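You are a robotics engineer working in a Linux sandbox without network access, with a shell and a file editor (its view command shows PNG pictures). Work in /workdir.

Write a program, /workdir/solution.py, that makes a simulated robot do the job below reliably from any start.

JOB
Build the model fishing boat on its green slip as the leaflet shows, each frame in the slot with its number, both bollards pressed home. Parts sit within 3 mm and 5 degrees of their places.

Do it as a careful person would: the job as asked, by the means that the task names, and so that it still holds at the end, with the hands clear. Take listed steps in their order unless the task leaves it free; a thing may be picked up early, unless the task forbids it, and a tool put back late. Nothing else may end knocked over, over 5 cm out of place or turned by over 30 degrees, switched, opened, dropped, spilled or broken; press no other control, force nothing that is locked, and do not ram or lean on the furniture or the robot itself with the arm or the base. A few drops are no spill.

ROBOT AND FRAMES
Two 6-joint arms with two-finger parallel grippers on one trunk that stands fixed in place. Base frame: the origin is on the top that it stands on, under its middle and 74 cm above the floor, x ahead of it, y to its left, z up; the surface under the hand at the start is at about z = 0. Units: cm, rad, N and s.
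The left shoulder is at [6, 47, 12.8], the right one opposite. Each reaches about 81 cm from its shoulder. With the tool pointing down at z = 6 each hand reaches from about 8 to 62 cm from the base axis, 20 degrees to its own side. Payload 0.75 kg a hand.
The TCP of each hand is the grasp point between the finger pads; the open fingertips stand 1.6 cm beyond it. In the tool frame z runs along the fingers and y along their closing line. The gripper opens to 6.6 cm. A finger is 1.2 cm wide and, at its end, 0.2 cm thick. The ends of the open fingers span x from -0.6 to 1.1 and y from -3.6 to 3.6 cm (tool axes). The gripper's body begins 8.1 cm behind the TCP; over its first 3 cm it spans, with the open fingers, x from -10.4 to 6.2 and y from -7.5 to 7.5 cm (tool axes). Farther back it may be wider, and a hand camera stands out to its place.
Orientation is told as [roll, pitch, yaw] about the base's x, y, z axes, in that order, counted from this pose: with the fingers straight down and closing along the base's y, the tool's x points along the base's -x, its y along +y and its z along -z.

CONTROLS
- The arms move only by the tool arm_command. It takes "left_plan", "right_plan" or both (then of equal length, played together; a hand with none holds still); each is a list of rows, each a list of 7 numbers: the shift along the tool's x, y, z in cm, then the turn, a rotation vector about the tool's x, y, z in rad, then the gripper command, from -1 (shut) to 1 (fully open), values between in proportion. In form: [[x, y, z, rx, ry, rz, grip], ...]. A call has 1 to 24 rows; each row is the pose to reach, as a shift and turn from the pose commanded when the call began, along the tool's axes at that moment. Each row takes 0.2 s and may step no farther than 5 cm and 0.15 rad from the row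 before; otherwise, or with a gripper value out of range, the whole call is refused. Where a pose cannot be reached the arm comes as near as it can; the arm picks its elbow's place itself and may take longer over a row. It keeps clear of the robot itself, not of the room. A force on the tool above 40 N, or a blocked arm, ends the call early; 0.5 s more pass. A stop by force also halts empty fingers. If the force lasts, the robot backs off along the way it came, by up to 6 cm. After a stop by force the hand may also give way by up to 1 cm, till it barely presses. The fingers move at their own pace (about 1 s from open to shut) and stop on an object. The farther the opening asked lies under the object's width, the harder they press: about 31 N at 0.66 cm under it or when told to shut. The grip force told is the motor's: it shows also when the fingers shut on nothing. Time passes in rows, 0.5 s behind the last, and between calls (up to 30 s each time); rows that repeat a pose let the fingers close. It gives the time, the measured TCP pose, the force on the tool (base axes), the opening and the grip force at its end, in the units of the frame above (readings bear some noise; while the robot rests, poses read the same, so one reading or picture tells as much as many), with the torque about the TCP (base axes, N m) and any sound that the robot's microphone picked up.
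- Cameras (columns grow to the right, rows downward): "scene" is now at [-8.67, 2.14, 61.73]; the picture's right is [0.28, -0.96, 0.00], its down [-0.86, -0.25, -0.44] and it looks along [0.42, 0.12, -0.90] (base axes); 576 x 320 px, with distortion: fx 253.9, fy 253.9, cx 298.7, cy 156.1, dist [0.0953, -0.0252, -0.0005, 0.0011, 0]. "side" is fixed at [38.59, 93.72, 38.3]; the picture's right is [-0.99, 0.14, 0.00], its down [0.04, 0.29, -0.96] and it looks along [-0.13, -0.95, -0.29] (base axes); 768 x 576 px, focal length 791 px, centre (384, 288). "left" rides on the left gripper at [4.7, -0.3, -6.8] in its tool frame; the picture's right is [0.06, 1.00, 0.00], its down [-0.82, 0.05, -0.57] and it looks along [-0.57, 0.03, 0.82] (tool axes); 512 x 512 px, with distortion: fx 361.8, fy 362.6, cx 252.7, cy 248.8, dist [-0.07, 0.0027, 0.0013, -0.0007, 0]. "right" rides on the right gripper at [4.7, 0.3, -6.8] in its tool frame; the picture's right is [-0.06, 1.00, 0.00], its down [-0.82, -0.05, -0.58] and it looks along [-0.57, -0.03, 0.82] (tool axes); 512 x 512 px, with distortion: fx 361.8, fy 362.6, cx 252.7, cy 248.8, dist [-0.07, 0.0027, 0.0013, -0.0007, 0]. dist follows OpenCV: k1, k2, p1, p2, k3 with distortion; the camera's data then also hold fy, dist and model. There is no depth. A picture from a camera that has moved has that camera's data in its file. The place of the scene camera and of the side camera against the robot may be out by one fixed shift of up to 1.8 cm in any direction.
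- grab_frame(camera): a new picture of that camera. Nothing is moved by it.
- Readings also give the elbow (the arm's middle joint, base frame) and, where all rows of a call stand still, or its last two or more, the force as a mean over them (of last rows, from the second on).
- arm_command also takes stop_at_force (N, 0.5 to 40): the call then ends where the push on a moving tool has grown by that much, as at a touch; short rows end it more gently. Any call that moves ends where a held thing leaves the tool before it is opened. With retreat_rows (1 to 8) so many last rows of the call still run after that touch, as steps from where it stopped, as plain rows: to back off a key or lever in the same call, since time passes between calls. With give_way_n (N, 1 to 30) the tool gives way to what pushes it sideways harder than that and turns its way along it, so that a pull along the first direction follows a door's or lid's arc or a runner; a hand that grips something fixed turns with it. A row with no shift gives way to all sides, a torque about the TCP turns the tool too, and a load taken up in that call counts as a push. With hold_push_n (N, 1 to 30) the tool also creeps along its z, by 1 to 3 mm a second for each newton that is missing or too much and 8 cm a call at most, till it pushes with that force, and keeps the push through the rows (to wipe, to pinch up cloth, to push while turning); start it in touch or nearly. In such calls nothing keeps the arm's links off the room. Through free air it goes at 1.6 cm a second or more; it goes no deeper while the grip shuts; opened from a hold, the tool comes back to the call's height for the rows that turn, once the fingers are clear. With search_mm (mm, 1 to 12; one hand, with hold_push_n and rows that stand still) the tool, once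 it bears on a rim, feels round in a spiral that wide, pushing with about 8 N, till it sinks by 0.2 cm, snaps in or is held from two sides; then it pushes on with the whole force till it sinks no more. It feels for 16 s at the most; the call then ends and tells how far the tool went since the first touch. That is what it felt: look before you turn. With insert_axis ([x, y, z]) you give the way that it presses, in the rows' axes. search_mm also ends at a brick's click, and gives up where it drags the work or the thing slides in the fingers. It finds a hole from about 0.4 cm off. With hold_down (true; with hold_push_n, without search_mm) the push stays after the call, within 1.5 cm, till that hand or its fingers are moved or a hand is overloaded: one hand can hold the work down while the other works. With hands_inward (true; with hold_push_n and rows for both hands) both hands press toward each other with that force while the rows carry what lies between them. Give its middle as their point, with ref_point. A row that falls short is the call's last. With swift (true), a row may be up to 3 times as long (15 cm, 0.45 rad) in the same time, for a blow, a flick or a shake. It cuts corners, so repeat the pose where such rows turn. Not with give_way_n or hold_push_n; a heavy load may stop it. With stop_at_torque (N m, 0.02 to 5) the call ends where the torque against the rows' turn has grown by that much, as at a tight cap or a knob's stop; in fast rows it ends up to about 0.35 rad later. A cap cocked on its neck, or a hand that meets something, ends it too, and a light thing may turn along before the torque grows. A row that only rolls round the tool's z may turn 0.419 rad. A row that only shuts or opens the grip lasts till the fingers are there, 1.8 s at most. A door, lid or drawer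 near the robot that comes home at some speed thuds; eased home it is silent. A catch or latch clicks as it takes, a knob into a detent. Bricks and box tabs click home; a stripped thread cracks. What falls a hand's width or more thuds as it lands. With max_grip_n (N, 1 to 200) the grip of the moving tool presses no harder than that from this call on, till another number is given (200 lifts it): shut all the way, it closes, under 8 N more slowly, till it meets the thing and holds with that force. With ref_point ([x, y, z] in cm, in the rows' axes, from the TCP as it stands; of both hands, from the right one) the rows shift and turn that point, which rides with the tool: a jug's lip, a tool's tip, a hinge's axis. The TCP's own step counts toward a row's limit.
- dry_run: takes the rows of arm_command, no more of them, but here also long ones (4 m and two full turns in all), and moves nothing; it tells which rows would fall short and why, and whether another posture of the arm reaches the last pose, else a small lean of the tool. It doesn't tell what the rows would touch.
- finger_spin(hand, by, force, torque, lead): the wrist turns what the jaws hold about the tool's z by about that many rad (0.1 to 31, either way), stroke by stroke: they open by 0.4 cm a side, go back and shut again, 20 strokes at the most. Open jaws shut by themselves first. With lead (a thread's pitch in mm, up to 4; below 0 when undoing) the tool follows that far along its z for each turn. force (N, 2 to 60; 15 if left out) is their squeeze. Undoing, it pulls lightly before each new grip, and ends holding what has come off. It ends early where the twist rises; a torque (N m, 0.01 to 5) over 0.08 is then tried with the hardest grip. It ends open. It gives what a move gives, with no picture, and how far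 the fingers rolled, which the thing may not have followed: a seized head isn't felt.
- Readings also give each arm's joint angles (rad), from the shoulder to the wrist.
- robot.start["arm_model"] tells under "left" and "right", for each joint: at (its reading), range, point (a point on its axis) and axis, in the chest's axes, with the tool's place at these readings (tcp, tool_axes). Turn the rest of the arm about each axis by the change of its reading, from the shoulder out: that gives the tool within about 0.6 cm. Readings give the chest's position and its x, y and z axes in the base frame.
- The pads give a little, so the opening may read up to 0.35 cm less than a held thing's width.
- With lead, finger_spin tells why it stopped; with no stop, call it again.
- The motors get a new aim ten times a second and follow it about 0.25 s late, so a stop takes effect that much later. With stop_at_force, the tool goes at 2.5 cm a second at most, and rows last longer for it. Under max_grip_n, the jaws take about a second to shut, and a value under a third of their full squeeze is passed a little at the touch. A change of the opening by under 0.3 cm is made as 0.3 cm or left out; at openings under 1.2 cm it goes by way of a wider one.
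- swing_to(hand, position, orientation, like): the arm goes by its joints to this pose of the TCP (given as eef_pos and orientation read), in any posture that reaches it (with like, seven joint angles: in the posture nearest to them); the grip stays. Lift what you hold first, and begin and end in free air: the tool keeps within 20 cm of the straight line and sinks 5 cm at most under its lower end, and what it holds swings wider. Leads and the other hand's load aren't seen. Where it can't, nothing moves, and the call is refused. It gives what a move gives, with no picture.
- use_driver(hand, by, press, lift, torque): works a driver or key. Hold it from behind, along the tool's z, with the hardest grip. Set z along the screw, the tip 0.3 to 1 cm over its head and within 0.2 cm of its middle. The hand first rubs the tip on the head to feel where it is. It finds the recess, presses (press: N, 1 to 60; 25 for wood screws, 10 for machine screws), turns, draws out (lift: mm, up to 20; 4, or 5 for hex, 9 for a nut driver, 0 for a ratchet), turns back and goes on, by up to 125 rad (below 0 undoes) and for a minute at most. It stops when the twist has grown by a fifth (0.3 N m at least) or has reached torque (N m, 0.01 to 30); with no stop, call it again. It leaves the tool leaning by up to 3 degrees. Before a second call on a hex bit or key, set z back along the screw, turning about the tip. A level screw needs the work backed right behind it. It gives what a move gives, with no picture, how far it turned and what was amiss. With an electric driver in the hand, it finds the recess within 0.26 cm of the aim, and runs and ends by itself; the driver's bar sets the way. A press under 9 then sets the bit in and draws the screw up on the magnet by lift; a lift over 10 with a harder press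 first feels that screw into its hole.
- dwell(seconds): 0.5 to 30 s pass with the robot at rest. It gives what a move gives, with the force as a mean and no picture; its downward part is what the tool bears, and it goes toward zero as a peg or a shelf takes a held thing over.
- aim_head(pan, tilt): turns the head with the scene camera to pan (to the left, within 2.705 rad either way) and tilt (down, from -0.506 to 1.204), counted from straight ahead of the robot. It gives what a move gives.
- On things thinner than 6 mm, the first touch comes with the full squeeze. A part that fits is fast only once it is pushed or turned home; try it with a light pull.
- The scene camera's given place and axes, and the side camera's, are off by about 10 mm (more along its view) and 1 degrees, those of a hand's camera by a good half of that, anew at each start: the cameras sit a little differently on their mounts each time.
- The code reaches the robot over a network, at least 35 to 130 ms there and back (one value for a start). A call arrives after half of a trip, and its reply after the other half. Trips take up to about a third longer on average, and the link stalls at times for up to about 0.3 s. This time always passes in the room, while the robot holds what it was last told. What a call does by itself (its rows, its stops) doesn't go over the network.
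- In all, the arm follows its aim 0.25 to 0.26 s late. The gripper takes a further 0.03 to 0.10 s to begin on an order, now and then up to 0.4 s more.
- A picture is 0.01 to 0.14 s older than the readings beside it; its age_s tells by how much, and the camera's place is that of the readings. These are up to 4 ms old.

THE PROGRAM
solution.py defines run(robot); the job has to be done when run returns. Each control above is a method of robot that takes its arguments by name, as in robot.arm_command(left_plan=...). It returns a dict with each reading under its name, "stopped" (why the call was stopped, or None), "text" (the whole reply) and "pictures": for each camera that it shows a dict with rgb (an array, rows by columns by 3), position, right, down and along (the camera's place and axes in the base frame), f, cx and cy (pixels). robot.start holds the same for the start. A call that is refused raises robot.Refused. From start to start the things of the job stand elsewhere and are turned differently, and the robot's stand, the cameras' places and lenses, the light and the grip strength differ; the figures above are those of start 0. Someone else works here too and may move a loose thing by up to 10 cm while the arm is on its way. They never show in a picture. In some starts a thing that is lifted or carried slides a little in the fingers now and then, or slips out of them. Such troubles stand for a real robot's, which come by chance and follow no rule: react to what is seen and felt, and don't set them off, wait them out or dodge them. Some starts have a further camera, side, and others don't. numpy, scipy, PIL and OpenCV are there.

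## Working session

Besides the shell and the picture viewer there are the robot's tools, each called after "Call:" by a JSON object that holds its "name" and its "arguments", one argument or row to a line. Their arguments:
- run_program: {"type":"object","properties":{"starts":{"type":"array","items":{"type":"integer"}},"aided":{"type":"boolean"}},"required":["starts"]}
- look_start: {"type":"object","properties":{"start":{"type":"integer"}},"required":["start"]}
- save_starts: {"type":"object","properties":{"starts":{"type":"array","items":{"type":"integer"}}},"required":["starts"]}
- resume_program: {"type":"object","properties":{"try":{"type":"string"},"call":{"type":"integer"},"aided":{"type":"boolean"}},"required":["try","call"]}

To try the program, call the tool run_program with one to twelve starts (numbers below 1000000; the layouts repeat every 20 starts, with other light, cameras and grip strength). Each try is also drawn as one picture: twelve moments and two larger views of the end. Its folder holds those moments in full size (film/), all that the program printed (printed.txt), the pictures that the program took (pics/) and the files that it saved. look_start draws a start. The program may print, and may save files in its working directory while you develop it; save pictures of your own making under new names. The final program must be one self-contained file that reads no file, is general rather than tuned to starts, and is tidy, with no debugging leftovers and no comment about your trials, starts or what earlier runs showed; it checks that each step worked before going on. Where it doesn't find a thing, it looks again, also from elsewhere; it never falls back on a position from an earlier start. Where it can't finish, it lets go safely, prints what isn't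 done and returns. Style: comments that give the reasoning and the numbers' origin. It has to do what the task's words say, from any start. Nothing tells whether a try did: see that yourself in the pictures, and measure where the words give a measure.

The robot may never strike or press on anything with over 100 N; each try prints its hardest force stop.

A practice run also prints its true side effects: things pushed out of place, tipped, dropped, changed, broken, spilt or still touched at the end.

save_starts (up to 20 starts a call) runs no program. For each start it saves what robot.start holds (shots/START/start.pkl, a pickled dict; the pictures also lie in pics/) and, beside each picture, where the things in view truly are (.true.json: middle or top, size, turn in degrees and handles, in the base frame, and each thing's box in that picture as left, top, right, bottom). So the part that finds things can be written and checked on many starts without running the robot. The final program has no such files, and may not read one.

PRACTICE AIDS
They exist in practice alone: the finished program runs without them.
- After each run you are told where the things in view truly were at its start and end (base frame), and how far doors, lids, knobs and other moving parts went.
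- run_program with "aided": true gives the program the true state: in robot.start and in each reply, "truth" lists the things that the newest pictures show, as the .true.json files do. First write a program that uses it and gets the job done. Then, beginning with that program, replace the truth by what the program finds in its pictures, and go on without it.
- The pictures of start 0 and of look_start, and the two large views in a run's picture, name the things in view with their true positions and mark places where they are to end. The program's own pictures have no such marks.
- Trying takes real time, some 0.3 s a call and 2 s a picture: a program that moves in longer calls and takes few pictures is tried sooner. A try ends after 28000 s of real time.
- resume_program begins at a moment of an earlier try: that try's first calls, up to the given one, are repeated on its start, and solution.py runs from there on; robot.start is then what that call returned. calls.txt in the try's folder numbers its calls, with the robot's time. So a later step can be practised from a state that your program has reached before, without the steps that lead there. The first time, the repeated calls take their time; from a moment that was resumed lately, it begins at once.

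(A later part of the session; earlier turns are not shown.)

```bash
cd /workdir; sed -n 330,560p src/job.py; cat src/dev.py; cat full.py solution.py x2.py
```

```text
        way = b.solve(hand, np.array([tool(rims[0] + 4.5), tool(rims[0] + 1.6), tool(0), tool(0) @ BACK]))
        way = way[int(slack(way[0]) < 0.1 or np.abs(way[0] - way[1]).max() > 0.5):]
        self.make_way(eye, name, way)
        self.travel(hand, way[0])
        self.expect(hand, name)
        grip = b.value[name]
        arm.slide(tool(rims[0] + 1.6))
        self.watch(eye, name, way[-3:])
        height = np.inf
        for rim in rims:
            # If it is held up where it should fit, it is tried 0.7 mm to each side.
            for aside in (np.zeros(3), np.zeros(3), EX, EY, -EX, -EY):
                if height > rim - 0.3:
                    height = enter(rim, pose(0.07 * aside))
                # Feeling round takes 8 N, and the long deck turns in the fingers at half of that.
                if height > rim - 0.3 and name != 'deck':
                    arm.feel()
                    b.jog(0.1)
                    height = level()
                if height <= rim - 0.3:
                    break
                arm.slide(pose(1.4 * EZ) @ b.tool(hand), 0.3, False)
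                look(hand, eye)
                if np.linalg.norm(rotvec(inv(grip) @ b.value[name])) > 0.12:
                    raise Trouble('it has turned in the fingers')
            else:
                raise Trouble('it does not go in')
        if not any(sink(-depth) < 0.25 for depth in ((0.1,) if kind(name) == 'bollard' else (0.3, 0.7))):
            raise Trouble('it does not go down')
        self.release(hand, name, mate)
        self.look(eye)
        self.look(hand)
        debug('seated', name, fmt(difference(self.seat(name) @ turn, b.pose(name))), b.doubt(name, mate).round(3))

    def release(self, hand, name, holder):
        b, arm = self.belief, self.arms[hand]
        # The arm first stops pushing, or it would spring forward as the fingers open.
        arm.slide(b.tool(hand), learn=False)
        b.hand_over(name, holder)
        arm.jaws(min(b.width[hand] + SPARE, WIDEST))
        b.loosen(name, 0.05, 0.015)
        arm.slide(b.tool(hand) @ BACK, 1.0)

    def press(self, name):
        """Presses a bollard home with the shut fingertips; the other hand guides them, and sees whether it has sunk."""
        b = self.belief
        head = MESHES[name].V[:, 2].max() * EZ
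        G = np.array([pose(head - R @ TIP, R) for R in (axes(-EZ, rot(EZ * angle) @ EY) for angle in AROUND)])
        costs = np.array([self.costs(hand, name, [self.seat(name)], G, np.zeros(len(G)), 3 * EZ)[0] for hand in HANDS])
        if not np.isfinite(costs.min()):
            raise Trouble('neither hand can press it')
        which, k = np.unravel_index(costs.argmin(), costs.shape)
        hand, eye, arm = HANDS[which], HANDS[1 - which], self.arms[HANDS[which]]

        def tool(height):
            return self.seat(name) @ pose(height * EZ) @ G[k]

        way = b.solve(hand, np.array([tool(3), tool(0)]))
        self.make_way(eye, name, way)
        arm.jaws(0)
        self.travel(hand, way[0])
        self.expect(hand, name)
        self.watch(eye, name, way)
        arm.slide(tool(0.6), 0.3)
        for _ in range(2):
            self.look(eye)
            arm.align(TIP[None], apply(self.seat(name), [head + 0.5 * EZ]), 0.07)
        top = apply(b.pose(name), head)
        arm.lower(top, apply(b.tool(hand), TIP)[2] - top[2])
        # A push fit takes up to 25 N, friction hides some more, and the arm stops at 40 N.
        for _ in range(10):
            arm.push(top, 4)
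            force = arm.reply[hand + '_contact_force']
            debug('      press', force, 'tip', ((apply(b.tool(hand), TIP) - top) * 10).round(1))
            if np.linalg.norm(apply(b.tool(hand), TIP) - top) > 1.0:
                raise Trouble('the fingertips have slid off it')
            if force[2] > 29 or np.linalg.norm(force) > 33:
                break
        arm.slide(tool(3), 0.5, False)
        b.loosen(name, (0.01, 0.01, 0.08), 0.01)
        b.jog(0.1)
        for camera in (eye, hand, eye):
            self.expect(camera, name)
        debug('      pressed', fmt(difference(self.seat(name), b.pose(name))))
        if apply(inv(self.seat(name)) @ b.pose(name), head / 2)[2] - head[2] / 2 > 0.08:
            raise Trouble('it does not go home')

    def fit(self, name):
        """Brings a part to its seat from wherever it is, in as many grasps as that takes."""
        b = self.belief
        for _ in range(8):
            if name not in b.holder:
                raise Trouble('it is nowhere to be seen')
            if self.seated(name):
                if kind(name) == 'bollard':
                    self.press(name)
                return self.fasten(name)
            hand = b.holder[name] if b.holder[name] in HANDS else None
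            turn = hand and self.best_seat(hand, name)
            if turn is not None:
                self.put(hand, name, turn)
            elif not hand:
                taker, G, width = self.plan(name)
                self.take(taker, name, G, width)
            elif not self.pass_on(hand, name):
                self.lay_down(hand)
                self.check(name)
        raise Trouble('no grasp leads to its place')

    # When things go wrong

    def back_off(self, hand):
        """Takes a hand out of a tight place: an empty one the way that it came in, a loaded one straight up."""
        b, arm = self.belief, self.arms[hand]
        name = b.held(hand)
        if not name and arm.grip == -1 and b.width[hand] > SHUT:
            arm.jaws(min(b.width[hand] + SPARE, WIDEST))
        if self.room(hand).clearance(b.angles(hand)[None], b.width[hand], self.load(hand), 1.5)[0] < 1.4:
            for T in [pose(self.lift(name)) @ b.tool(hand)] if name else [b.tool(hand) @ BACK, pose(3 * EZ) @ b.tool(hand)]:
                with suppress(Trouble):
                    return arm.slide(T, 0.6, False)

    def withdraw(self):
        """Brings both arms to rest, the empty ones first, and makes sure of what they were last told."""
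        b = self.belief
        hands = sorted(HANDS, key=lambda hand: bool(b.held(hand)))
        for hand in hands:
            self.back_off(hand)
        for hand in hands + hands:
            with suppress(Trouble):
                self.rest(hand)
        for hand in hands:
            self.rest(hand)
            self.arms[hand].swing(REST)

    def recover(self, name):
        """After a step has failed: gets the arms into free air and finds out where the part is."""
        b = self.belief
        self.arms['left'].note(self.robot.dwell(seconds=1.5))
        if name in b.holder:
            self.last[name] = b.middle(name)
            if b.holder[name] in HANDS and b.width[b.holder[name]] < SHUT:
                print(f'The {name} has left the fingers.')
                b.forget(name)
        self.withdraw()
        self.check_boat()
        hand = b.holder.get(name)
        if hand in HANDS:
            for scale in (0.3, 1.0, 2.0):
                b.slip(name, scale)
                if not belied(self.look(hand), name):
                    break
        elif hand:
            self.check(name)
        else:
            self.seek([name], self.last.get(name, BEYOND_BOW), 10)

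    def persist(self, name):
        """Fits a part, and tries again after each mishap; tells whether it is in its place."""
        for attempt in range(7):
            self.whim = 0.5 * attempt
            try:
                if attempt:
                    self.recover(name)
                self.fit(name)
                return True
            except (Trouble, self.robot.Refused) as trouble:
                print(f'{name}: {trouble}')
        return False

    def insist(self, step):
        """Carries out a step of looking about, starting over from rest if an arm is stopped on its way."""
        for _ in range(4):
            try:
                return step()
            except (Trouble, self.robot.Refused) as trouble:
                print(f'Looking about: {trouble}')
                with suppress(Trouble, self.robot.Refused):
                    self.withdraw()
        raise Trouble('the hands cannot look about')

    def review(self):
        """Looks the finished boat over, in case a later move has disturbed one of the parts on its deck."""
        b, doubtful = self.belief, set()
        placed = [name for name in ON_TOP if name in self.done]
        b.fast -= set(placed)
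        for name in placed:
            b.loosen(name, 0.05, 0.015)
        for name in ('bollard 1', 'hatch', 'roof', 'bollard 2'):
            b.jog(0.05)
            support = self.inspect(name if name in placed else 'deck', distances=(20, 30), dips=(20, 60))
            doubtful |= {part for part in placed if belied(support, part)}
        for name in doubtful:
            self.check(name)
        debug('review', doubtful, {name: np.round(self.misfit(name), 2).tolist() for name in placed if name in b.holder})
        self.done = [name for name in self.done if name not in placed or self.seated(name)]

    def build(self):
        for step in (self.find_board, self.calibrate, self.survey):
            self.insist(step)
        for _ in range(3):
            for name in JOINTS:
                if name not in self.done and self.persist(name):
                    self.done.append(name)
                # Nothing can be built on a part that is missing.
                if name not in self.done and name not in ON_TOP:
                    return
            self.insist(self.review)
            if len(self.done) == len(JOINTS):
                return

    def stand_down(self):
        """Lays down whatever is still held, and takes both hands clear."""
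        for hand in HANDS:
            with suppress(Trouble, self.robot.Refused):
                if self.belief.held(hand):
                    self.withdraw()
                    self.lay_down(hand)
        for _ in range(2):
            with suppress(Trouble, self.robot.Refused):
                return self.withdraw()
import os
os.environ['OMP_NUM_THREADS']='1'; os.environ['OPENBLAS_NUM_THREADS']='1'
import sys,pickle,time
sys.path.insert(0,'/workdir/src'); sys.path.insert(0,'/workdir')
from job import *
from dv import overlay
import arm as _arm
def _setstate(b,st):
    b.__dict__.update(st); b.holder={k:v or 'board' for k,v in b.holder.items()}
    if 'fast' not in st and 'keel' in b.holder:
        b.fast=set(); b.fasten('slip','board',np.eye(4),.005,.0005); b.jog(.2)
Belief.__setstate__=_setstate
class Spy:
    """counts calls, so that a run can be resumed"""
    def __init__(s,robot): s._r=robot; s.n=0; s.start=robot.start; s.Refused=robot.Refused
    def __getattr__(s,k):
        f=getattr(s._r,k)
        def g(**kw):
            s.n+=1; return f(**kw)
        return g
class Dev(Builder):
    def __init__(s,robot):
        super().__init__(Spy(robot)); s.k=0; s.tag=''; os.makedirs('o',exist_ok=True)
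    def shoot(s,hand):
        b=s.belief; reply=s.robot.grab_frame(camera=hand); before=b.copy(); data=reply['pictures'][hand]; s.lens[hand]=Picture(data)
        sup=b.see(s.lens[hand],hand)
        im=overlay(s.lens[hand],*b.seen); cv2.putText(im,f'{s.k} {hand} {s.tag}',(8,28),0,.9,(0,255,255),2); cv2.imwrite(f'o/{s.k:03d}.jpg',im)
        if hasattr(before,'seen'): del before.seen
        pickle.dump((dict(data),hand,before),open(f'o/{s.k:03d}.pkl','wb'))
        A=pose([0,0,10]); d=difference(before.camera(hand)@A,b.camera(hand)@A)
        print(f'  [{s.k} {hand[0]} {s.tag}] jump %.1f'%(np.linalg.norm(d[:3])*10),' '.join('%s:%.2f/%d'%(n,x,c) for n,(x,c) in sup.items() if (x<.55 and c>15 and n not in b.fast) or b.holder.get(n) in HANDS or n=='boat'))
        s.k+=1; return sup
    def survey(s):
        super().survey(); print('BEGUN %.0f'%time.process_time(),s.belief.value['stand'][:2,3].round(1)); s.save('found')
    def persist(s,name):
        s.tag=name; ok=super().persist(name); print('DONE' if ok else 'FAILED',name,np.round(s.misfit(name),2) if name in s.belief.holder else '','cpu %.0f'%time.process_time(),flush=True); s.save(name.replace(' ','')); s.tag=''; return ok
    def recover(s,name):
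        s.nrec=getattr(s,'nrec',0)+1; print('RECOVER',name); s.save('trouble%d'%s.nrec); return super().recover(name)
    def save(s,name):
        r=s.robot
        st={k:v for k,v in s.__dict__.items() if k not in('robot','arms')}
        pickle.dump((st,{h:{k:v for k,v in a.__dict__.items() if k not in('robot','belief')} for h,a in s.arms.items()},r.n),open(f'ck_{name}.pkl','wb')); print('CHECKPOINT',name,'call',r.n,flush=True)
    @classmethod
    def restore(cls,robot,path):
        s=cls.__new__(cls); s.last={}; s.done=[]; s.whim=0; s.unseen=[]; st,arms,n=pickle.load(open(path,'rb')); s.__dict__.update(st); s.robot=Spy(robot); s.robot.n=n; s.arms={}
        for h in HANDS:
            a=Arm.__new__(Arm); a.pull=np.zeros(6); a.__dict__.update(arms[h]); a.robot=s.robot; a.belief=s.belief; s.arms[h]=a
        if 'unseen' not in st:
            for n in s.done: s.fasten(n)
        os.makedirs('o',exist_ok=True); return s
def show(s,name,views):
    """holds a part up to the other camera; views are (point, direction of sight, distance) in the part's frame"""
    b=s.belief; h=b.holder[name]; e=other(h); s.arms[e].jaws(WIDEST); tag=s.tag; s.tag='show '+name
    for P,v,d in views:
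        for up in (EZ,-EZ,EX,EY,-EX,-EY):
            if abs(unit(v)@up)>.9: continue
            C=pose(np.array(P)-unit(v)*d,axes(v,up)); G=C@inv(b.value[e+' mount'])
            if not np.isfinite(crowding(inv(b.value[name]),b.width[h],np.array([G]),[5.4])[0]): continue
            try:
                if not s.offer(h,name,G): continue
                s.travel(e,b.solve(e,b.pose(name)@G)); s.look(e); print('SHOWN',name,s.k-1); break
            except Trouble as x: print('show',x)
    s.tag=tag
VIEWS=dict(frame=[((0,0,2.4),EY,14),((0,0,1.5),(0,-1,.8),13)],stringer=[((0,8,0),(1,0,.1),12),((0,-8,0),(.5,.5,1),12)],deck=[((0,-9,0),(.2,0,1),20),((0,12,0),(1,0,.3),14)],
 wheelhouse=[((0,0,0),(.3,.2,1),13),((0,0,1),(0,1,.05),14)],hatch=[((0,0,0),(.5,.3,1),12),((0,0,.5),(0,1,0),13),((0,0,.5),(1,0,0),13)],roof=[((0,0,0),(.5,.3,1),13),((0,0,.5),(0,1,0),14)],
 funnel=[((0,0,0),(.3,.2,1),11),((0,0,1),(1,0,0),11)],bollard=[((0,0,.6),(1,0,0),10.5),((0,0,.6),(0,1,0),10.5)],mast=[((0,0,1),(1,0,0),11),((0,0,1),(0,1,0),11)])
_push=Arm.push
def push(a,point,force):
    _push(a,point,force)
    if a.reply[a.hand+'_contact_force'][2]>26:
        r=a.robot.grab_frame(camera=other(a.hand))['pictures'][other(a.hand)]; cv2.imwrite('o/press%d.jpg'%a.robot.n,r['rgb'][...,::-1])
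        t=a.belief.copy(); t.loosen('keel',(.05,.1,.1),(.04,.02,.005),t.pose('keel')@pose((0,np.sign(point[1])*10.5,0))); sup=t.fit(Picture(r),other(a.hand))
        print('      pitch',fmt(difference(a.belief.pose('keel'),t.pose('keel'))),np.round(sup.get('boat',0),2),a.robot.n)
Arm.push=push
class Show(Dev):
    def best_seat(s,hand,name):
        if name not in s.__dict__.setdefault('shown',[]): s.shown.append(name); show(s,name,VIEWS[kind(name)])
        return super().best_seat(hand,name)
import sys; sys.path.insert(0,'/workdir/src')
from dev import *
def run(robot):
  try:
    s=Dev(robot)
    try: s.build()
    except (Trouble,robot.Refused) as e: print('GIVE UP',e)
    s.stand_down(); print('NOT DONE',[n for n in JOINTS if n not in s.done])
  except Exception:
    import traceback; traceback.print_exc(file=sys.stdout)
  finally: print(' '*3200)
import sys; sys.path.insert(0,'/workdir/src')
from dev import *
def run(robot):
  try:
    s=Dev(robot)
    try: s.build()
    except (Trouble,robot.Refused) as e: print('GIVE UP',e)
    s.stand_down(); print('NOT DONE',[n for n in JOINTS if n not in s.done])
  except Exception:
    import traceback; traceback.print_exc(file=sys.stdout)
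  finally: print(' '*3200)
import sys; sys.path.insert(0,'/workdir/src')
from dev import *
def run(robot):
  try:
    s=Dev.restore(robot,'/workdir/runs/029_start101/ck_trouble1.pkl'); b=s.belief
    name,hand,eye='keel','right','left'; arm=s.arms[hand]; rim=1.6; s.tag=name; log=[]; rng=np.random.default_rng(0)
    def rec(tag,h=hand):
        a=s.arms[h]; r=s.robot.dwell(seconds=0.5); a.note(r); log.append((tag,h,a.aim.copy(),b.q[h].copy(),r[h+'_contact_force'],r[h+'_moment']))
    place=lambda h: s.seat(name)@pose((0,0,h))
    tool=lambda h: place(h)@inv(b.value[name])
    rec('free')
    for k in range(12):
        arm.slide(pose(rng.uniform((-1,-1,0),(1,1,2)))@tool(3)); rec('free')
    arm.slide(pose((.55,0,0))@tool(2.0),0.3); arm.lower(b.pose(name)[:3,3],1.4); rec('contact'); base=arm.aim.copy()
    for k in range(24):
        arm.play([base+rng.uniform(-1,1,6)*(0.008,0.008,0.01,0.02,0.02,0.03)]*2); rec('contact')
    arm.slide(tool(3),0.3,False); s.look(hand); s.look(eye)
    for k in range(3):
        arm.slide(pose((.1*k,0.1,0))@tool(2.0),0.3); rec('before')
        ax=(fk(hand,arm.aim)[:3,:3].T@-EZ).tolist()
        r=s.robot.arm_command(right_plan=[[0,0,0,0,0,0,-1]]*2,hold_push_n=4,search_mm=3,insert_axis=ax); arm.note(r)
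        print('RES text',r['stopped'],[l for l in r['text'].split('\n') if not l.startswith(('left','right','chest','head'))], r[hand+'_contact_force'], set(r)-set(robot.start))
        arm.aim=b.q[hand].copy(); rec('after'); rec('after'); s.look(eye); print('RES',fmt(difference(place(0),b.pose(name))))
        arm.slide(tool(3),0.3,False); rec('lifted'); arm.swing(arm.aim); rec('swung'); s.look(eye)
    s.rest(eye)
    for k in range(14):
        s.travel(eye,s.vantages(eye,np.tile((8,20,3),(500,1)),(15,35),(30,90))[0]); rec('free',eye)
        a=s.arms[eye]; a.play([a.aim+rng.uniform(-1,1,6)*0.02]*2); rec('free',eye)
    pickle.dump(log,open('log.pkl','wb'))
  except Exception:
    import traceback; traceback.print_exc(file=sys.stdout)
  finally: print(' '*3200)
```

```bash
cd /workdir; cat src/belief.py
```

```text
import copy
from scipy.linalg import block_diag
from sight import *
from kit import *

# ---- What the robot believes ----


def weigh(S, weight, camera):
    """The weighted transpose of one body's edge samples, for least squares.

    Errors of shape and shading are shared by a body's edges, so no number of them says more than about 0.1 mm,
    0.1 degrees, and 0.3 % of its distance."""
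    W, middle = S['twist'].T * weight, S['P'].mean(0)
    depth = np.r_[0.003 * (middle - camera[:3, 3]), 0, 0, 0]
    floor = np.column_stack([adjoint(pose(middle)) * np.repeat((0.008, 0.0015), 3), depth])
    return np.linalg.solve(np.eye(6) + W @ S['twist'] @ floor @ floor.T, W)


class Belief:
    """One Kalman filter over the robot's place, the errors of its arms and cameras, and the pose of every part.

    The tools truly lie several degrees from where they are read. Fixed joint offsets, sag under gravity and the
    camera's seat explain that to about 0.5 mm; the rest is play, which is forgotten as a joint moves."""

    PLAY = np.array([0.0015, 0.0015, 0.0015, 0.002, 0.002, 0.002])

    def __init__(self, stand, start):
        self.value, self.at, self.cov = {}, {}, np.zeros((0, 0))
        self.q, self.width, self.holder, self.fast = {}, {}, {}, set()
        self.rng = np.random.default_rng(0)
        self.add('stand', stand, [1.5, 1.5, 0.1, 0.002, 0.002, 0.03])
        for hand in HANDS:
            self.q[hand], self.width[hand] = joints(start, hand), start[hand + '_width']
            mount = inv(fk(hand, self.q[hand])) @ Picture(start['pictures'][hand]).told
            self.add(hand + ' mount', mount, [0.3, 0.3, 0.6, 0.008, 0.008, 0.008])
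            self.add(hand + ' offset', np.zeros(6), [0.015, 0.015, 0.02, 0.025, 0.03, 0.03])
            self.add(hand + ' sag', np.zeros(6), [1e-4, 0.01, 0.01, 0.01, 0.01, 1e-4])
            self.add(hand + ' play', np.zeros(6), self.PLAY)
            self.add(hand + ' jaws', np.zeros(2), [0.015, 0.015])

    def add(self, name, value, sigma):
        """Enters a quantity anew, unrelated to all others."""
        if name not in self.at:
            n = len(self.cov)
            self.at[name] = slice(n, n + len(sigma))
            self.cov = np.pad(self.cov, (0, len(sigma)))
        k = self.at[name]
        self.value[name] = value
        self.cov[k], self.cov[:, k] = 0, 0
        self.cov[k, k] = np.diag(np.square(sigma))

    def place(self, name, T, shift, turn):
        """Enters a part that lies loose at about T, to within a shift and a turn in the board's axes."""
        self.holder[name] = 'board'
        self.add(name, T, np.full(6, 1e-4))
        self.loosen(name, shift, turn)

    def fasten(self, name, holder, T, shift, turn):
        """Enters a part that sits at T on another. It has only its play there, whatever a shadow may suggest."""
        self.holder[name] = holder
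        self.add(name, T, np.r_[np.broadcast_to(shift, 3), np.broadcast_to(turn, 3)])
        self.fast.add(name)

    def forget(self, name):
        for rider in [part for part, holder in self.holder.items() if holder == name]:
            self.hand_over(rider, 'board')
        self.holder.pop(name, None)
        self.fast.discard(name)

    def swap(self, one, two):
        """Two like parts trade names."""
        for table in (self.value, self.at, self.holder):
            table[one], table[two] = table[two], table[one]

    def loosen(self, name, shift, turn, frame=None):
        """A part may have shifted and turned by this much, in the given frame or else about its own middle."""
        T = self.pose(name)
        A = adjoint(inv(T) @ (pose(self.middle(name)) if frame is None else frame))
        L = A * np.r_[np.broadcast_to(shift, 3), np.broadcast_to(turn, 3)]
        self.cov[self.at[name], self.at[name]] += L @ L.T

    def slip(self, name, scale):
        """A held part may have slipped by about scale (cm), mainly along the pads."""
        pads = self.tool(self.holder[name]) @ pose(TIP)
        self.loosen(name, scale * np.array([1, 0.4, 1]), scale * np.array([0.2, 0.4, 0.2]), pads)

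    def jog(self, scale):
        """The boat may have been pushed by about scale (cm): the slip slides, and the keel rolls by up to 1.5 degrees."""
        self.loosen('slip', (scale, scale, 0), (0, 0, 0.07 * scale))
        if 'keel' in self.fast:
            self.loosen('keel', 0, EY * min(0.15 * scale, 0.015), self.pose('keel'))

    def fade(self, name, keep, sigma):
        k = self.at[name]
        keep = np.broadcast_to(keep, self.value[name].shape)
        self.value[name] = self.value[name] * keep
        self.cov[k] *= keep[:, None]
        self.cov[:, k] *= keep
        self.cov[k, k] += np.diag((1 - keep ** 2) * np.square(sigma))

    def copy(self):
        twin = copy.copy(self)
        for name in ('value', 'at', 'cov', 'q', 'width', 'holder', 'fast'):
            setattr(twin, name, getattr(self, name).copy())
        return twin

    def become(self, twin):
        vars(self).update(vars(twin.copy()))

    def read(self, hand, q, width=None):
        self.fade(hand + ' play', np.exp(-np.abs(q - self.q[hand]) / 0.03), self.PLAY)
        self.q[hand] = q
        if width is not None:
            self.fade(hand + ' jaws', np.exp(-abs(width - self.width[hand]) / 0.1), 0.015)
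            self.width[hand] = width

    def hand_over(self, name, holder):
        """From now on the part rides with this holder: a hand, the board or another part."""
        T, before = self.pose(name), self.twist(name)
        self.holder[name], self.value[name] = holder, inv(self.pose(holder)) @ T
        self.fast.discard(name)
        F = np.eye(len(self.cov))
        F[self.at[name]] = adjoint(inv(T)) @ (before - self.twist(holder))
        self.cov = F @ self.cov @ F.T

    def held(self, hand):
        return next((name for name, holder in self.holder.items() if holder == hand), None)

    # Poses in the board's frame

    @staticmethod
    def load(hand, q):
        """Gravity's torque on each joint, as a share of its greatest, for equal masses at elbow, wrist and hand."""
        frames, J = links(hand, q), joint_twists(hand, q)
        masses = ((2, frames[2][:3, 3]), (3, frames[3][:3, 3]), (6, apply(frames[6], (0, 0, -11))))
        torque = sum(-(J[2] + J[3] * p[1] - J[4] * p[0]) * (np.arange(6) < n) for n, p in masses)
        return torque / (1, 150, 70, 9, 9, 1)

    def error(self, hand, q):
        return self.value[hand + ' offset'] + self.value[hand + ' sag'] * self.load(hand, q) + self.value[hand + ' play']

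    def angles(self, hand):
        return self.q[hand] + self.error(hand, self.q[hand])

    def tool(self, hand):
        return self.value['stand'] @ fk(hand, self.angles(hand))

    def camera(self, hand):
        return self.tool(hand) @ self.value[hand + ' mount']

    def pose(self, name):
        if name in self.holder:
            return self.pose(self.holder[name]) @ self.value[name]
        return self.tool(name) if name in HANDS else np.eye(4)

    def middle(self, name):
        return apply(self.pose(name), MESHES[name].centre)

    def solve(self, hand, T):
        """The true joint angles that put the tool at T."""
        return ik(hand, inv(self.value['stand']) @ T)

    # How each pose moves with the filter's state, as a motion about the board's origin

    def tool_twist(self, hand):
        A = np.zeros((6, len(self.cov)))
        A[:, self.at['stand']] = adjoint(self.value['stand'])
        J = adjoint(self.value['stand']) @ joint_twists(hand, self.angles(hand))
        A[:, self.at[hand + ' offset']] = A[:, self.at[hand + ' play']] = J
        A[:, self.at[hand + ' sag']] = J * self.load(hand, self.q[hand])
        return A

    def twist(self, name):
        if name in self.holder:
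            A = self.twist(self.holder[name])
            A[:, self.at[name]] = adjoint(self.pose(name))
            return A
        hand = name.split()[0]
        A = self.tool_twist(hand) if hand in HANDS else np.zeros((6, len(self.cov)))
        if name.endswith('camera'):
            A[:, self.at[hand + ' mount']] = adjoint(self.camera(hand))
        elif 'finger' in name:
            A[:3, self.at[hand + ' jaws'].start + name.endswith('-')] = self.tool(hand)[:3, 1]
        return A

    def doubt(self, name, against='board', point=None):
        """Standard deviations of a part's place and turn against another body, in the board's axes."""
        point = self.middle(name) if point is None else point
        A = adjoint(pose(-np.asarray(point))) @ (self.twist(name) - self.twist(against))
        return np.sqrt(np.einsum('ij,jk,ik->i', A, self.cov, A).clip(0))

    def bodies(self, eye):
        out = [(name, MESHES[name], np.eye(4)) for name in ('table', 'leaflet', 'board')]
        out += [(name, MESHES[name], self.value['stand'] @ T) for name, T in STAND]
        out += [(name, MESHES[name], self.pose(name)) for name in self.holder]
        for hand in HANDS:
            frames = self.value['stand'] @ np.array(links(hand, self.angles(hand)))
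            for k, side in enumerate('+-'):
                y = (0.5 - k) * self.width[hand] + self.value[hand + ' jaws'][k]
                out.append((f'{hand} finger {side}', MESHES['finger ' + side], frames[6] @ pose((0, y, 0))))
            if hand != eye:
                out += [('arm', mesh, frames[link] @ T) for link, mesh, T in ARM_MESHES]
        return out

    def shift(self, base, step):
        for name, k in self.at.items():
            self.value[name] = base[name] @ nudge(step[k]) if base[name].ndim == 2 else base[name] + step[k]

    # Pictures

    def view(self, picture, hand):
        view = View(picture, self.camera(hand), self.bodies(hand))
        eye = self.twist(hand + ' camera')
        view.twists = np.array([self.twist(name) - eye for name in view.names])
        return view

    def foresee(self, picture, hand, q):
        """The belief as it would be after a picture from joint angles q that showed just what is expected."""
        twin = self.copy()
        twin.read(hand, q - self.error(hand, q))
        view = twin.view(picture, hand)
        S = view.sample(8)
        contrast = (np.abs(S['expect']).max(1) / 0.5).clip(0, 1) ** 2
        seen = np.flatnonzero(np.bincount(S['owner'], contrast, len(view.names)) > 3)
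        if len(seen):
            M = block_diag(*(weigh(pick(S, mine), 0.5 * contrast[mine], view.camera) @ S['twist'][mine]
                             for mine in S['owner'] == seen[:, None]))
            A = np.concatenate(view.twists[seen])
            AP = A @ twin.cov
            twin.cov -= AP.T @ np.linalg.solve(np.eye(len(M)) + M @ AP @ A.T, M @ AP)
        return twin

    def acquire(self, picture, hand):
        """Wide search: a step of the state that brings every doubtful body to within a pixel or two of its picture.

        First the hand's own fingers, which fix the camera's seat, then the board with all that is sure on it,
        which fixes the arm, then the other hand and each doubtful part by itself."""
        base, cov, step = dict(self.value), self.cov, np.zeros(len(self.cov))
        view = self.view(picture, hand)
        S = view.sample(8)
        parts = [name for name in view.names if name in self.holder]
        sure = [name for name in parts if self.holder[name] not in HANDS
                and (self.doubt(name) * np.repeat((1, MESHES[name].radius), 3)).max() < 0.25]
        groups = [[f'{hand} finger +', f'{hand} finger -'], ['board'] + sure]
        groups += [[name] for name in parts if name not in sure]
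        groups += [[f'{other(hand)} finger +', f'{other(hand)} finger -']]
        for group in groups:
            owners = [view.names.index(name) for name in group if name in view.names]
            mine = pick(S, np.isin(S['owner'], owners))
            if len(mine['P']) < 8:
                continue
            A = view.twists[owners[0]]
            size, ways = np.linalg.eigh(A @ cov @ A.T)
            spread = ways * np.sqrt(size.clip(1e-12))
            J = mine['twist'] @ spread / np.sqrt(len(mine['P']))
            if np.linalg.norm(J) < 1.8:
                continue
            u = search(picture, view.camera, lambda scale: view.sample_of(owners, scale), spread, self.rng)
            J = np.linalg.qr(J, mode='r')
            H, found = J @ np.linalg.solve(spread, A), J @ u
            gain = cov @ H.T @ np.linalg.inv(H @ cov @ H.T + 0.4 ** 2 * np.eye(len(H)))
            step, cov = step + gain @ found, cov - gain @ H @ cov
            self.shift(base, step)
            view = self.view(picture, hand)
            S = view.sample(8)
        self.value = base
        return step

    def see(self, picture, hand):
        """Takes a picture in. What it does not bear out is loosened and fitted again, and the better fit is kept."""
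        for arm in HANDS:
            self.fade(arm + ' play', 0.96, self.PLAY)
        prior = dict(self.value), self.cov.copy()
        support = self.fit(picture, hand)
        for scale in (1, 2.5):
            poor = [name for name, (share, count) in support.items() if share < 0.6 and count >= 15 and name not in self.fast]
            if not poor:
                break
            best = self.value, self.cov, self.seen
            self.value, self.cov = dict(prior[0]), prior[1].copy()
            for name in poor:
                arm = next((h for h in HANDS if name.startswith(h)), hand)
                if name == 'boat':
                    self.jog(0.15 * scale)
                elif self.holder.get(name) in HANDS:
                    self.slip(name, 0.2 * scale)
                elif name in self.holder:
                    self.loosen(name, 0.1 * scale, 0.025 * scale)
                elif name == 'board' or arm != hand:
                    k = self.at[arm + ' play']
                    self.cov[k, k] += np.diag((2 * scale * self.PLAY) ** 2)
            again = self.fit(picture, hand)
            gain = sum((again[name][0] - share) * count for name, (share, count) in support.items()
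                       if name in again and name != 'boat')
            if gain > 0.1 * min(support[name][1] for name in poor) + 4:
                support = again
            else:
                self.value, self.cov, self.seen = best
        # Pictures share their errors, so many of them must not add up to certainty.
        for name in support.keys() & self.holder.keys() - self.fast:
            self.loosen(name, 0.003, 0.0005)
        self.jog(0.004)
        return support

    def fit(self, picture, hand):
        """Fits everything in view to the picture's edges.

        Returns, for each body in view and for the boat as a whole, the share of its edges that the picture bears
        out, and the number of its clear ones."""
        step = self.acquire(picture, hand)
        base = dict(self.value)
        size, ways = np.linalg.eigh(self.cov)
        L = ways * np.sqrt(size.clip(1e-14))
        u = np.linalg.solve(L, step)
        for widths, least in (((3, 2.2, 1.6), 0), ((1.6, 1.2, 1, 1), 0.3)):
            self.shift(base, L @ u)
            view, origin = self.view(picture, hand), u
            S = view.sample(4)
            where, score = edge_profiles(picture, S, int(2.5 * widths[0] + 2))
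            A, owner = view.twists @ L, S['owner']
            contrast = np.where(S['unknown'], 0.5, np.abs(S['expect']).max(1)).clip(0.05, 0.5)
            clear = contrast > 0.25
            for width in widths:
                offset = (S['twist'] * (A @ (u - origin))[owner]).sum(1)
                found, weight = match(where, score, offset, width)
                weight = weight / (1 + ((found - offset) / width) ** 2)
                H, g, support = np.eye(len(u)), np.zeros(len(u)), {}
                for k, name in enumerate(view.names):
                    mine = owner == k
                    if (mine & clear).sum() < 4:
                        continue
                    # In the shade, it may be just the edges that should be faint that show.
                    share = max(np.average(weight[mine] > 0.25, weights=w[mine]) for w in (clear, contrast))
                    support[name] = share, (mine & clear).sum()
                    if support[name][0] < least:
                        continue
                    J, W = S['twist'][mine], weigh(pick(S, mine), weight[mine] / (1.3 * width) ** 2, view.camera)
                    H += A[k].T @ W @ J @ A[k]
                    g += A[k].T @ W @ (found[mine] + J @ A[k] @ origin)
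                u = np.linalg.solve(H, g)
        self.shift(base, L @ u)
        self.cov = L @ np.linalg.solve(H, L.T)
        self.seen = S, found - offset, weight
        if self.fast & support.keys():
            shares, counts = np.transpose([support[name] for name in self.fast & support.keys()])
            support['boat'] = np.average(shares, weights=counts), counts.sum()
        return support
```

```bash
cd /workdir; cat src/scout.py
```

```text
from grasp import *

# ---- Looking about ----

REST = np.array([0.0, -0.45, 1.75, 0.0, 1.6, 0.0])       # hand in front of its shoulder, high up, fingers down
BEYOND_BOW = np.array([4, -30])                          # where the parts without a rack are laid out
TALLEST = 8.0                                            # no part that lies loose reaches this high


def find_slip(picture):
    """The robot's base in the board's frame, from the green slip in a picture of the scene camera; or None."""
    step = 0.4
    x, y = np.meshgrid(np.arange(5, 60, step), np.arange(-50, 50, step), indexing='ij')
    Q = apply(inv(picture.told), np.stack([x, y, np.full_like(x, 2.87)], -1))
    red, green, blue = cv2.remap(picture.blurred(2), picture.project(Q).astype(np.float32), None, cv2.INTER_LINEAR).T
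    mask = ((green > red + 0.03) & (green > blue + 0.02)).T.astype(np.uint8)
    count, labels, stats, _ = cv2.connectedComponentsWithStats(cv2.morphologyEx(mask, cv2.MORPH_CLOSE, np.ones((5, 5))))
    for k in 1 + np.argsort(-stats[1:, cv2.CC_STAT_AREA])[:3]:
        centre, size, angle = cv2.minAreaRect(np.float32([x[labels == k], y[labels == k]]).T)
        if abs(max(size) - 36) < 4 and abs(min(size) - 9.5) < 3:
            yaw = np.radians(angle + 90 * (size[0] > size[1]))
            return inv(pose((*centre, 0), rot(EZ * ((yaw + np.pi / 2) % np.pi - np.pi / 2))))
    return None


def borne_out(support, name, share=0.5):
    """Whether a picture showed enough of a body's edges, and showed them where they are believed to be."""
    return name in support and support[name][0] > share and support[name][1] >= 10


def belied(support, name):
    """Whether a picture should have shown a body clearly, and did not."""
    return name in support and support[name][0] < 0.4 and support[name][1] >= 20


class Scout:
    """Moves the hands about the table and keeps the belief true with their cameras."""

    def __init__(self, robot):
        self.robot = robot
        self.belief = Belief(np.eye(4), robot.start)
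        self.arms = {hand: Arm(robot, self.belief, hand) for hand in HANDS}
        self.lens = {hand: Picture(robot.start['pictures'][hand]) for hand in HANDS}
        self.unseen = list(racked())

    def room(self, hand, without=(), partner=None):
        """What this hand has to keep clear of; partner are the other arm's joint angles, if not the present ones."""
        b = self.belief
        parts = [(name, b.pose(name)) for name, holder in b.holder.items() if holder != hand and name not in without]
        partner = [b.angles(other(hand))] if partner is None else partner
        return Room(b, hand, parts, [(q, b.width[other(hand)]) for q in partner])

    def load(self, hand):
        name = self.belief.held(hand)
        return name and (name, self.belief.value[name])

    def travel(self, hand, q):
        b = self.belief
        corners = self.room(hand).route(b.angles(hand), q, b.width[hand], self.load(hand))
        if corners is None:
            raise Trouble(f'the {hand} arm has no free way')
        way = np.concatenate([between(a, c, 0.5)[1:] for a, c in zip(corners, corners[1:])])
        self.arms[hand].follow(way, 2.0 if b.held(hand) else 3.0)

    def rest(self, hand):
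        if np.linalg.norm((self.belief.q[hand] - REST) * LEVER) > 5:
            self.travel(hand, REST)

    def free_hand(self, point):
        """The hand that is to look at a point, with its fingers out of the picture and the other arm out of its way."""
        b = self.belief
        hand = min(HANDS, key=lambda h: (bool(b.held(h)), np.linalg.norm(apply(b.value['stand'], SHOULDER[h]) - point)))
        if np.linalg.norm(b.tool(other(hand))[:2, 3] - point[:2]) < 35 and not b.held(other(hand)):
            self.rest(other(hand))
        self.arms[hand].jaws(WIDEST)
        return hand

    def shoot(self, hand):
        self.lens[hand] = Picture(self.robot.grab_frame(camera=hand)['pictures'][hand])
        return self.belief.see(self.lens[hand], hand)

    def look(self, hand, needed=()):
        """Takes a picture in, and tells how well it bears out each body.

        A fit that belies the board, or misses one of the needed bodies, would spoil the calibration and is dropped."""
        b = self.belief
        before = dict(b.value), b.cov.copy()
        support = self.shoot(hand)
        if belied(support, 'board') and support['board'][1] > 80 or not all(borne_out(support, n, 0.65) for n in needed):
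            debug('   picture dropped')
            b.value, b.cov = before
            return {}
        return support

    # Choosing where to look from

    def vantages(self, hand, points, distances, dips, partner=None):
        """Joint angles, clear of everything, that aim the camera from some random side at one of the points each."""
        b, rng, n = self.belief, self.belief.rng, len(points)
        turn, dip = rng.uniform(-np.pi, np.pi, n), np.radians(rng.uniform(*dips, n))
        sight = np.column_stack([np.cos(turn) * np.cos(dip), np.sin(turn) * np.cos(dip), -np.sin(dip)])
        cameras = np.tile(np.eye(4), (n, 1, 1))
        cameras[:, :3, 3] = points - sight * rng.uniform(*distances, (n, 1))
        # Any roll will do. The picture's upper half is free of the fingers, so the point is put a little above the middle.
        facing = Rot.from_euler('ZYZ', np.column_stack([turn, np.pi / 2 + dip, rng.uniform(-np.pi, np.pi, n)]))
        cameras[:, :3, :3] = (facing * Rot.from_rotvec(rng.uniform(-0.35, -0.05, (n, 1)) * EX)).as_matrix()
        tools = cameras @ inv(b.value[hand + ' mount'])
        if JOINTS.keys() - b.holder.keys():
            tools = tools[(apply(tools, ARM_BALLS[6][:, :3])[..., 2].min(1) > TALLEST + 3) & (tools[:, 2, 3] > TALLEST + 2)]
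        q = b.solve(hand, tools)
        q = q[slack(q - b.value[hand + ' offset']) > 0.1][:2500]
        q = q[self.room(hand, partner=partner).clearance(q, WIDEST, self.load(hand), 2.5) > 2.4]
        if len(q) < 8 and distances[1] < 45:
            return self.vantages(hand, points, (distances[0], distances[1] + 6), (dips[0], min(dips[1] + 8, 90)), partner)
        if not len(q):
            raise Trouble(f'the {hand} hand has no place to look from')
        return q[:300]

    def viewpoint(self, hand, point, doubt, belief=None, distances=(13, 24), dips=(8, 70), partner=None):
        """Joint angles from which a picture aimed at a point leaves the least doubt."""
        b, rng = belief or self.belief, self.belief.rng
        q = self.vantages(hand, np.tile(point, (12000, 1)), distances, dips, partner)
        effort = np.linalg.norm((q - b.angles(hand)) * LEVER, axis=1)
        tried = np.argsort(effort * rng.uniform(0.3, 1, len(q)))[:30]
        return q[min(tried, key=lambda k: doubt(b.foresee(self.lens[hand], hand, q[k])) * (1 + effort[k] / 300))]

    def inspect(self, name, hand=None, distances=(15, 26), dips=(20, 80), needed=()):
        """Looks at a part from where a picture would tell most about it, even if it has shifted a little."""
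        b = self.belief
        hand = hand or self.free_hand(b.middle(name))
        weights = np.r_[1, 1, 0.5, np.full(2, MESHES[name].radius / 2), MESHES[name].radius / 2 * (not is_round(name))]

        def doubt(seen):
            A = adjoint(inv(b.pose(name) @ pose(MESHES[name].centre))) @ seen.twist(name) * weights[:, None]
            return np.sqrt(np.trace(A @ seen.cov @ A.T))

        later = b.copy()
        later.loosen(name, 0.03, 0.01)
        self.travel(hand, self.viewpoint(hand, b.middle(name), doubt, later, distances, dips))
        return self.look(hand, needed)

    # Finding

    def find_board(self):
        """Finds the board by the head's camera, and enters all that has its place on it."""
        b = self.belief
        for arm in self.arms.values():
            arm.swing(REST)
        for pan, tilt in ((0, 1.05), (0, 0.85), (0.35, 1.0), (-0.35, 1.0)):
            self.robot.aim_head(pan=pan, tilt=tilt)
            stand = find_slip(Picture(self.robot.grab_frame(camera='scene')['pictures']['scene']))
            if stand is not None:
                break
        else:
            raise Trouble('the green slip is not to be seen')
        b.value['stand'] = stand
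        b.fasten('slip', 'board', np.eye(4), 0.005, 0.0005)
        b.jog(0.1)
        for name, T in racked().items():
            b.place(name, T, (0.1, 0.1, 0.01), 0.015)

    def calibrate(self):
        """Fixes each camera's seat and arm by a few pictures of the board."""
        for hand, names in (('left', ('frame 4', 'keel', 'stringer 1')), ('right', ('tall mast', 'keel'))):
            self.rest(other(hand))
            needed = ('board', f'{hand} finger +', f'{hand} finger -')
            if not any(self.inspect('deck', hand, (30, 36), (50, 90), needed) for _ in range(6)):
                raise Trouble(f'the {hand} camera does not show the board')
            for name in names:
                support = self.inspect(name, hand, (20, 28))
                self.unseen = [part for part in self.unseen if not borne_out(support, part, 0.6)]

    def survey(self):
        """Finds the parts that have no rack, and makes sure of those that have not shown in theirs."""
        b = self.belief
        self.seek(list(JOINTS), BEYOND_BOW, 17)
        if {'bollard 1', 'bollard 2'} <= b.holder.keys() and b.middle('bollard 1')[1] > b.middle('bollard 2')[1]:
            b.swap('bollard 1', 'bollard 2')
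        while self.unseen:
            self.check(self.unseen.pop())

    def check_boat(self):
        """Looks for the slip with all that is on it, farther and farther from where it was."""
        b = self.belief
        T = b.value['slip']
        for scale in (0.3, 1.5, 5):
            b.jog(scale)
            if borne_out(self.inspect('slip', None, (28, 36), (35, 80)), 'boat'):
                return
            b.value['slip'] = T
        raise Trouble('the slip is not where it was')

    def check(self, name):
        """Looks whether a part is where it is believed to be, and seeks it if it is not."""
        b = self.belief
        T = b.pose(name)
        b.loosen(name, 0.15, 0.04)
        if not borne_out(self.inspect(name), name, 0.55) and not self.confirm(name, T, 1.5):
            self.seek([name], apply(T, MESHES[name].centre), 8)

    def confirm(self, name, T, shift=0.3):
        """Whether the part is at about T: it is sought anew in a close picture, and must then show in a second one."""
        b = self.belief
        b.forget(name)
        b.place(name, T, (shift, shift, 0.5), 0.2)
        point, far = b.middle(name), max(17, 1.7 * MESHES[name].radius)
        hand = self.free_hand(point)
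        try:
            # From straight above, a part that is upside down may look the same.
            self.travel(hand, self.viewpoint(hand, point, lambda seen: np.linalg.norm(seen.doubt(name)), None,
                                             (far, far + 9), (45, 70)))
        finally:
            b.forget(name)
        self.look(hand)
        # Each way in which it may lie gets a belief of its own, and the second picture helps to choose among them.
        rivals, scores = [], []
        for merit, T in Ground(b, self.lens[hand], hand).find(name, [(T, shift)])[:4]:
            if merit > 0.25 and np.linalg.norm(apply(T, MESHES[name].centre) - point) < 3 + 4 * shift:
                rival = b.copy()
                rival.place(name, T, 0.2, 0.1)
                rival.fit(self.lens[hand], hand)
                rivals.append((merit, rival))
        if rivals:
            b.become(rivals[0][1])
            trusted, lens = self.inspect(name, hand, (far - 3, far + 9)), self.lens[hand]
            for merit, rival in rivals if trusted else ():
                for arm in HANDS:
                    rival.read(arm, b.q[arm], b.width[arm])
                support, view = rival.see(lens, hand), rival.view(lens, hand)
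                scores.append(borne_out(support, name, 0.55) and merit + support[name][0] * Colours(lens, view).share(view, name))
                debug('      rival', round(merit, 2), np.round(support.get(name, 0), 2), round(float(scores[-1]), 2), rival.middle(name).round(1), rival.pose(name)[2, :3].round(2))
        if any(scores):
            b.become(rivals[np.argmax(scores)][1])
            debug('found', name, round(max(scores), 2), b.middle(name).round(1), b.pose(name)[2, :3].round(2))
            return True
        b.forget(name)
        debug('refuted', name, point.round(1))
        return False

    def overlook(self, odds):
        """Looks down on as much as can be of the likely places; their odds fall where it has seen the ground."""
        b, rng = self.belief, self.belief.rng
        points = PLACES[rng.choice(len(PLACES), 3000, p=odds ** 2 / (odds ** 2).sum())]
        hand = self.free_hand(points[0])
        lens = self.lens[hand]
        fingers = View(lens, b.camera(hand), [body for body in b.bodies(hand) if body[0].startswith(hand)])
        free = np.uint8(faces(fingers) < 0)

        def covered(camera, mask):
            """The places that lie near enough, and well inside the free part of a picture."""
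            Q = apply(inv(camera), PLACES)
            mask = cv2.erode(mask, np.ones((13, 13)), borderValue=0)
            inside = cv2.remap(mask, np.float32(lens.project(Q) / 4)[None], None, cv2.INTER_NEAREST)[0]
            return (inside > 0) & (Q[:, 2] > 0) & (np.linalg.norm(Q, axis=1) < 1.35 * camera[2, 3])

        def worth(q):
            camera = b.value['stand'] @ fk(hand, q) @ b.value[hand + ' mount']
            return odds[covered(camera, free)].sum() / (1 + np.linalg.norm((q - b.angles(hand)) * LEVER) / 400)

        self.travel(hand, max(self.vantages(hand, points, (28, 36), (58, 90)), key=worth))
        self.look(hand)
        ground = Ground(b, self.lens[hand], hand)
        odds[covered(ground.camera, free)] *= 0.5
        odds[covered(ground.camera, np.ascontiguousarray(ground.colours.bare[2::4, 2::4]))] *= 0.4
        return ground

    def seek(self, names, near, spread):
        """Looks over the table, from this place outward, till the parts are found."""
        b, refuted = self.belief, []
        odds = np.exp(-0.5 * (np.linalg.norm(PLACES[:, :2] - near[:2], axis=1) / spread) ** 3) + 0.002
        for count in range(30):
            missing = [name for name in names if name not in b.holder]
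            if not missing:
                return
            # A part may have been refuted only for a poor view of it, so each place gets another chance later.
            if count % 6 == 5:
                refuted.clear()
            ground = self.overlook(odds)
            sightings = [(merit, name, T) for name in missing for merit, T in ground.find(name)
                         if merit > (0.15 if kind(name) == 'bollard' else 0.3)]
            # The large parts come first, since a bit of one of them may look like a small one.
            for merit, name, T in sorted(sightings, key=lambda one: (kind(one[1]) == 'bollard', -one[0])):
                middle, eye = apply(T, MESHES[name].centre), ground.camera[:3, 3]
                taken = [apply(b.pose(part), cloud(MESHES[part], COARSE)) for part in missing if part in b.holder]
                taken += [place[None] for what, place, best in refuted if what == kind(name) and merit < best + 0.1]
                if name in b.holder or any(np.linalg.norm(np.cross(P - eye, unit(middle - eye)), axis=1).min() < 0.8 for P in taken):
                    continue
                if not self.confirm(name, T):
                    refuted.append((kind(name), middle, merit))
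        debug('not found', missing)
```

```bash
cd /workdir; cat lg.py pr.py; grep -n "does not go down" runs/033_*/printed.txt; grep -c "" runs/033_*/printed.txt
```

```text
import sys,glob,re
for r in sorted(glob.glob(f'runs/{int(sys.argv[1]):03d}_start'+(sys.argv[2] if len(sys.argv)>2 else '*'))):
    print('==',r); out=[]
    for l in open(r+'/printed.txt'):
        l=l.rstrip()
        if not l.strip() or l[0]==' ' and 'picture dropped' not in l or re.match('width|at grasp|in hand|plan|seated|found|CHECK|RECOVER',l): continue
        m=re.match(r'DONE (.*) \[ ?([\d.]+) +([\d.]+) *\] cpu (\d+)',l)
        out.append(f'{m[1]}✓{m[4]}' if m else '\n   '+l[:230]+'\n')
    print(' '.join(out).replace('\n \n','\n'))
import sys,glob,re
r=glob.glob(f'runs/{int(sys.argv[1]):03d}_start{sys.argv[2]}')[0]; L=open(r+'/printed.txt').read().split('\n')
a=next(i for i,l in enumerate(L) if re.search(sys.argv[3],l)); n=int(sys.argv[4]); skip=int(sys.argv[5]) if len(sys.argv)>5 else 0
for l in L[max(a+skip,0):a+skip+n]:
    if not re.match(r'(left|right)_',l): print(re.sub(r' +',' ',l.replace(' mm ','|').replace(' deg','').replace('finger ','f').replace('frame ','F').replace('stringer ','S'))[:170])
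runs/033_start102/printed.txt:256:frame 3: it does not go down
runs/033_start103/printed.txt:257:frame 4: it does not go down
runs/033_start104/printed.txt:265:frame 4: it does not go down
runs/033_start104/printed.txt:288:frame 4: it does not go down
runs/033_start104/printed.txt:317:frame 4: it does not go down
runs/033_start105/printed.txt:286:frame 4: it does not go down
runs/033_start106/printed.txt:316:frame 3: it does not go down
runs/033_start106/printed.txt:517:stringer 2: it does not go down
runs/033_start106/printed.txt:569:stringer 2: it does not go down
runs/033_start107/printed.txt:492:stringer 2: it does not go down
runs/033_start108/printed.txt:556:roof: it does not go down
runs/033_start109/printed.txt:396:stringer 1: it does not go down
runs/033_start100/printed.txt:961
runs/033_start102/printed.txt:306
runs/033_start103/printed.txt:300
runs/033_start104/printed.txt:348
runs/033_start105/printed.txt:827
runs/033_start106/printed.txt:987
runs/033_start107/printed.txt:992
runs/033_start108/printed.txt:817
runs/033_start109/printed.txt:850
runs/033_start110/printed.txt:747
```

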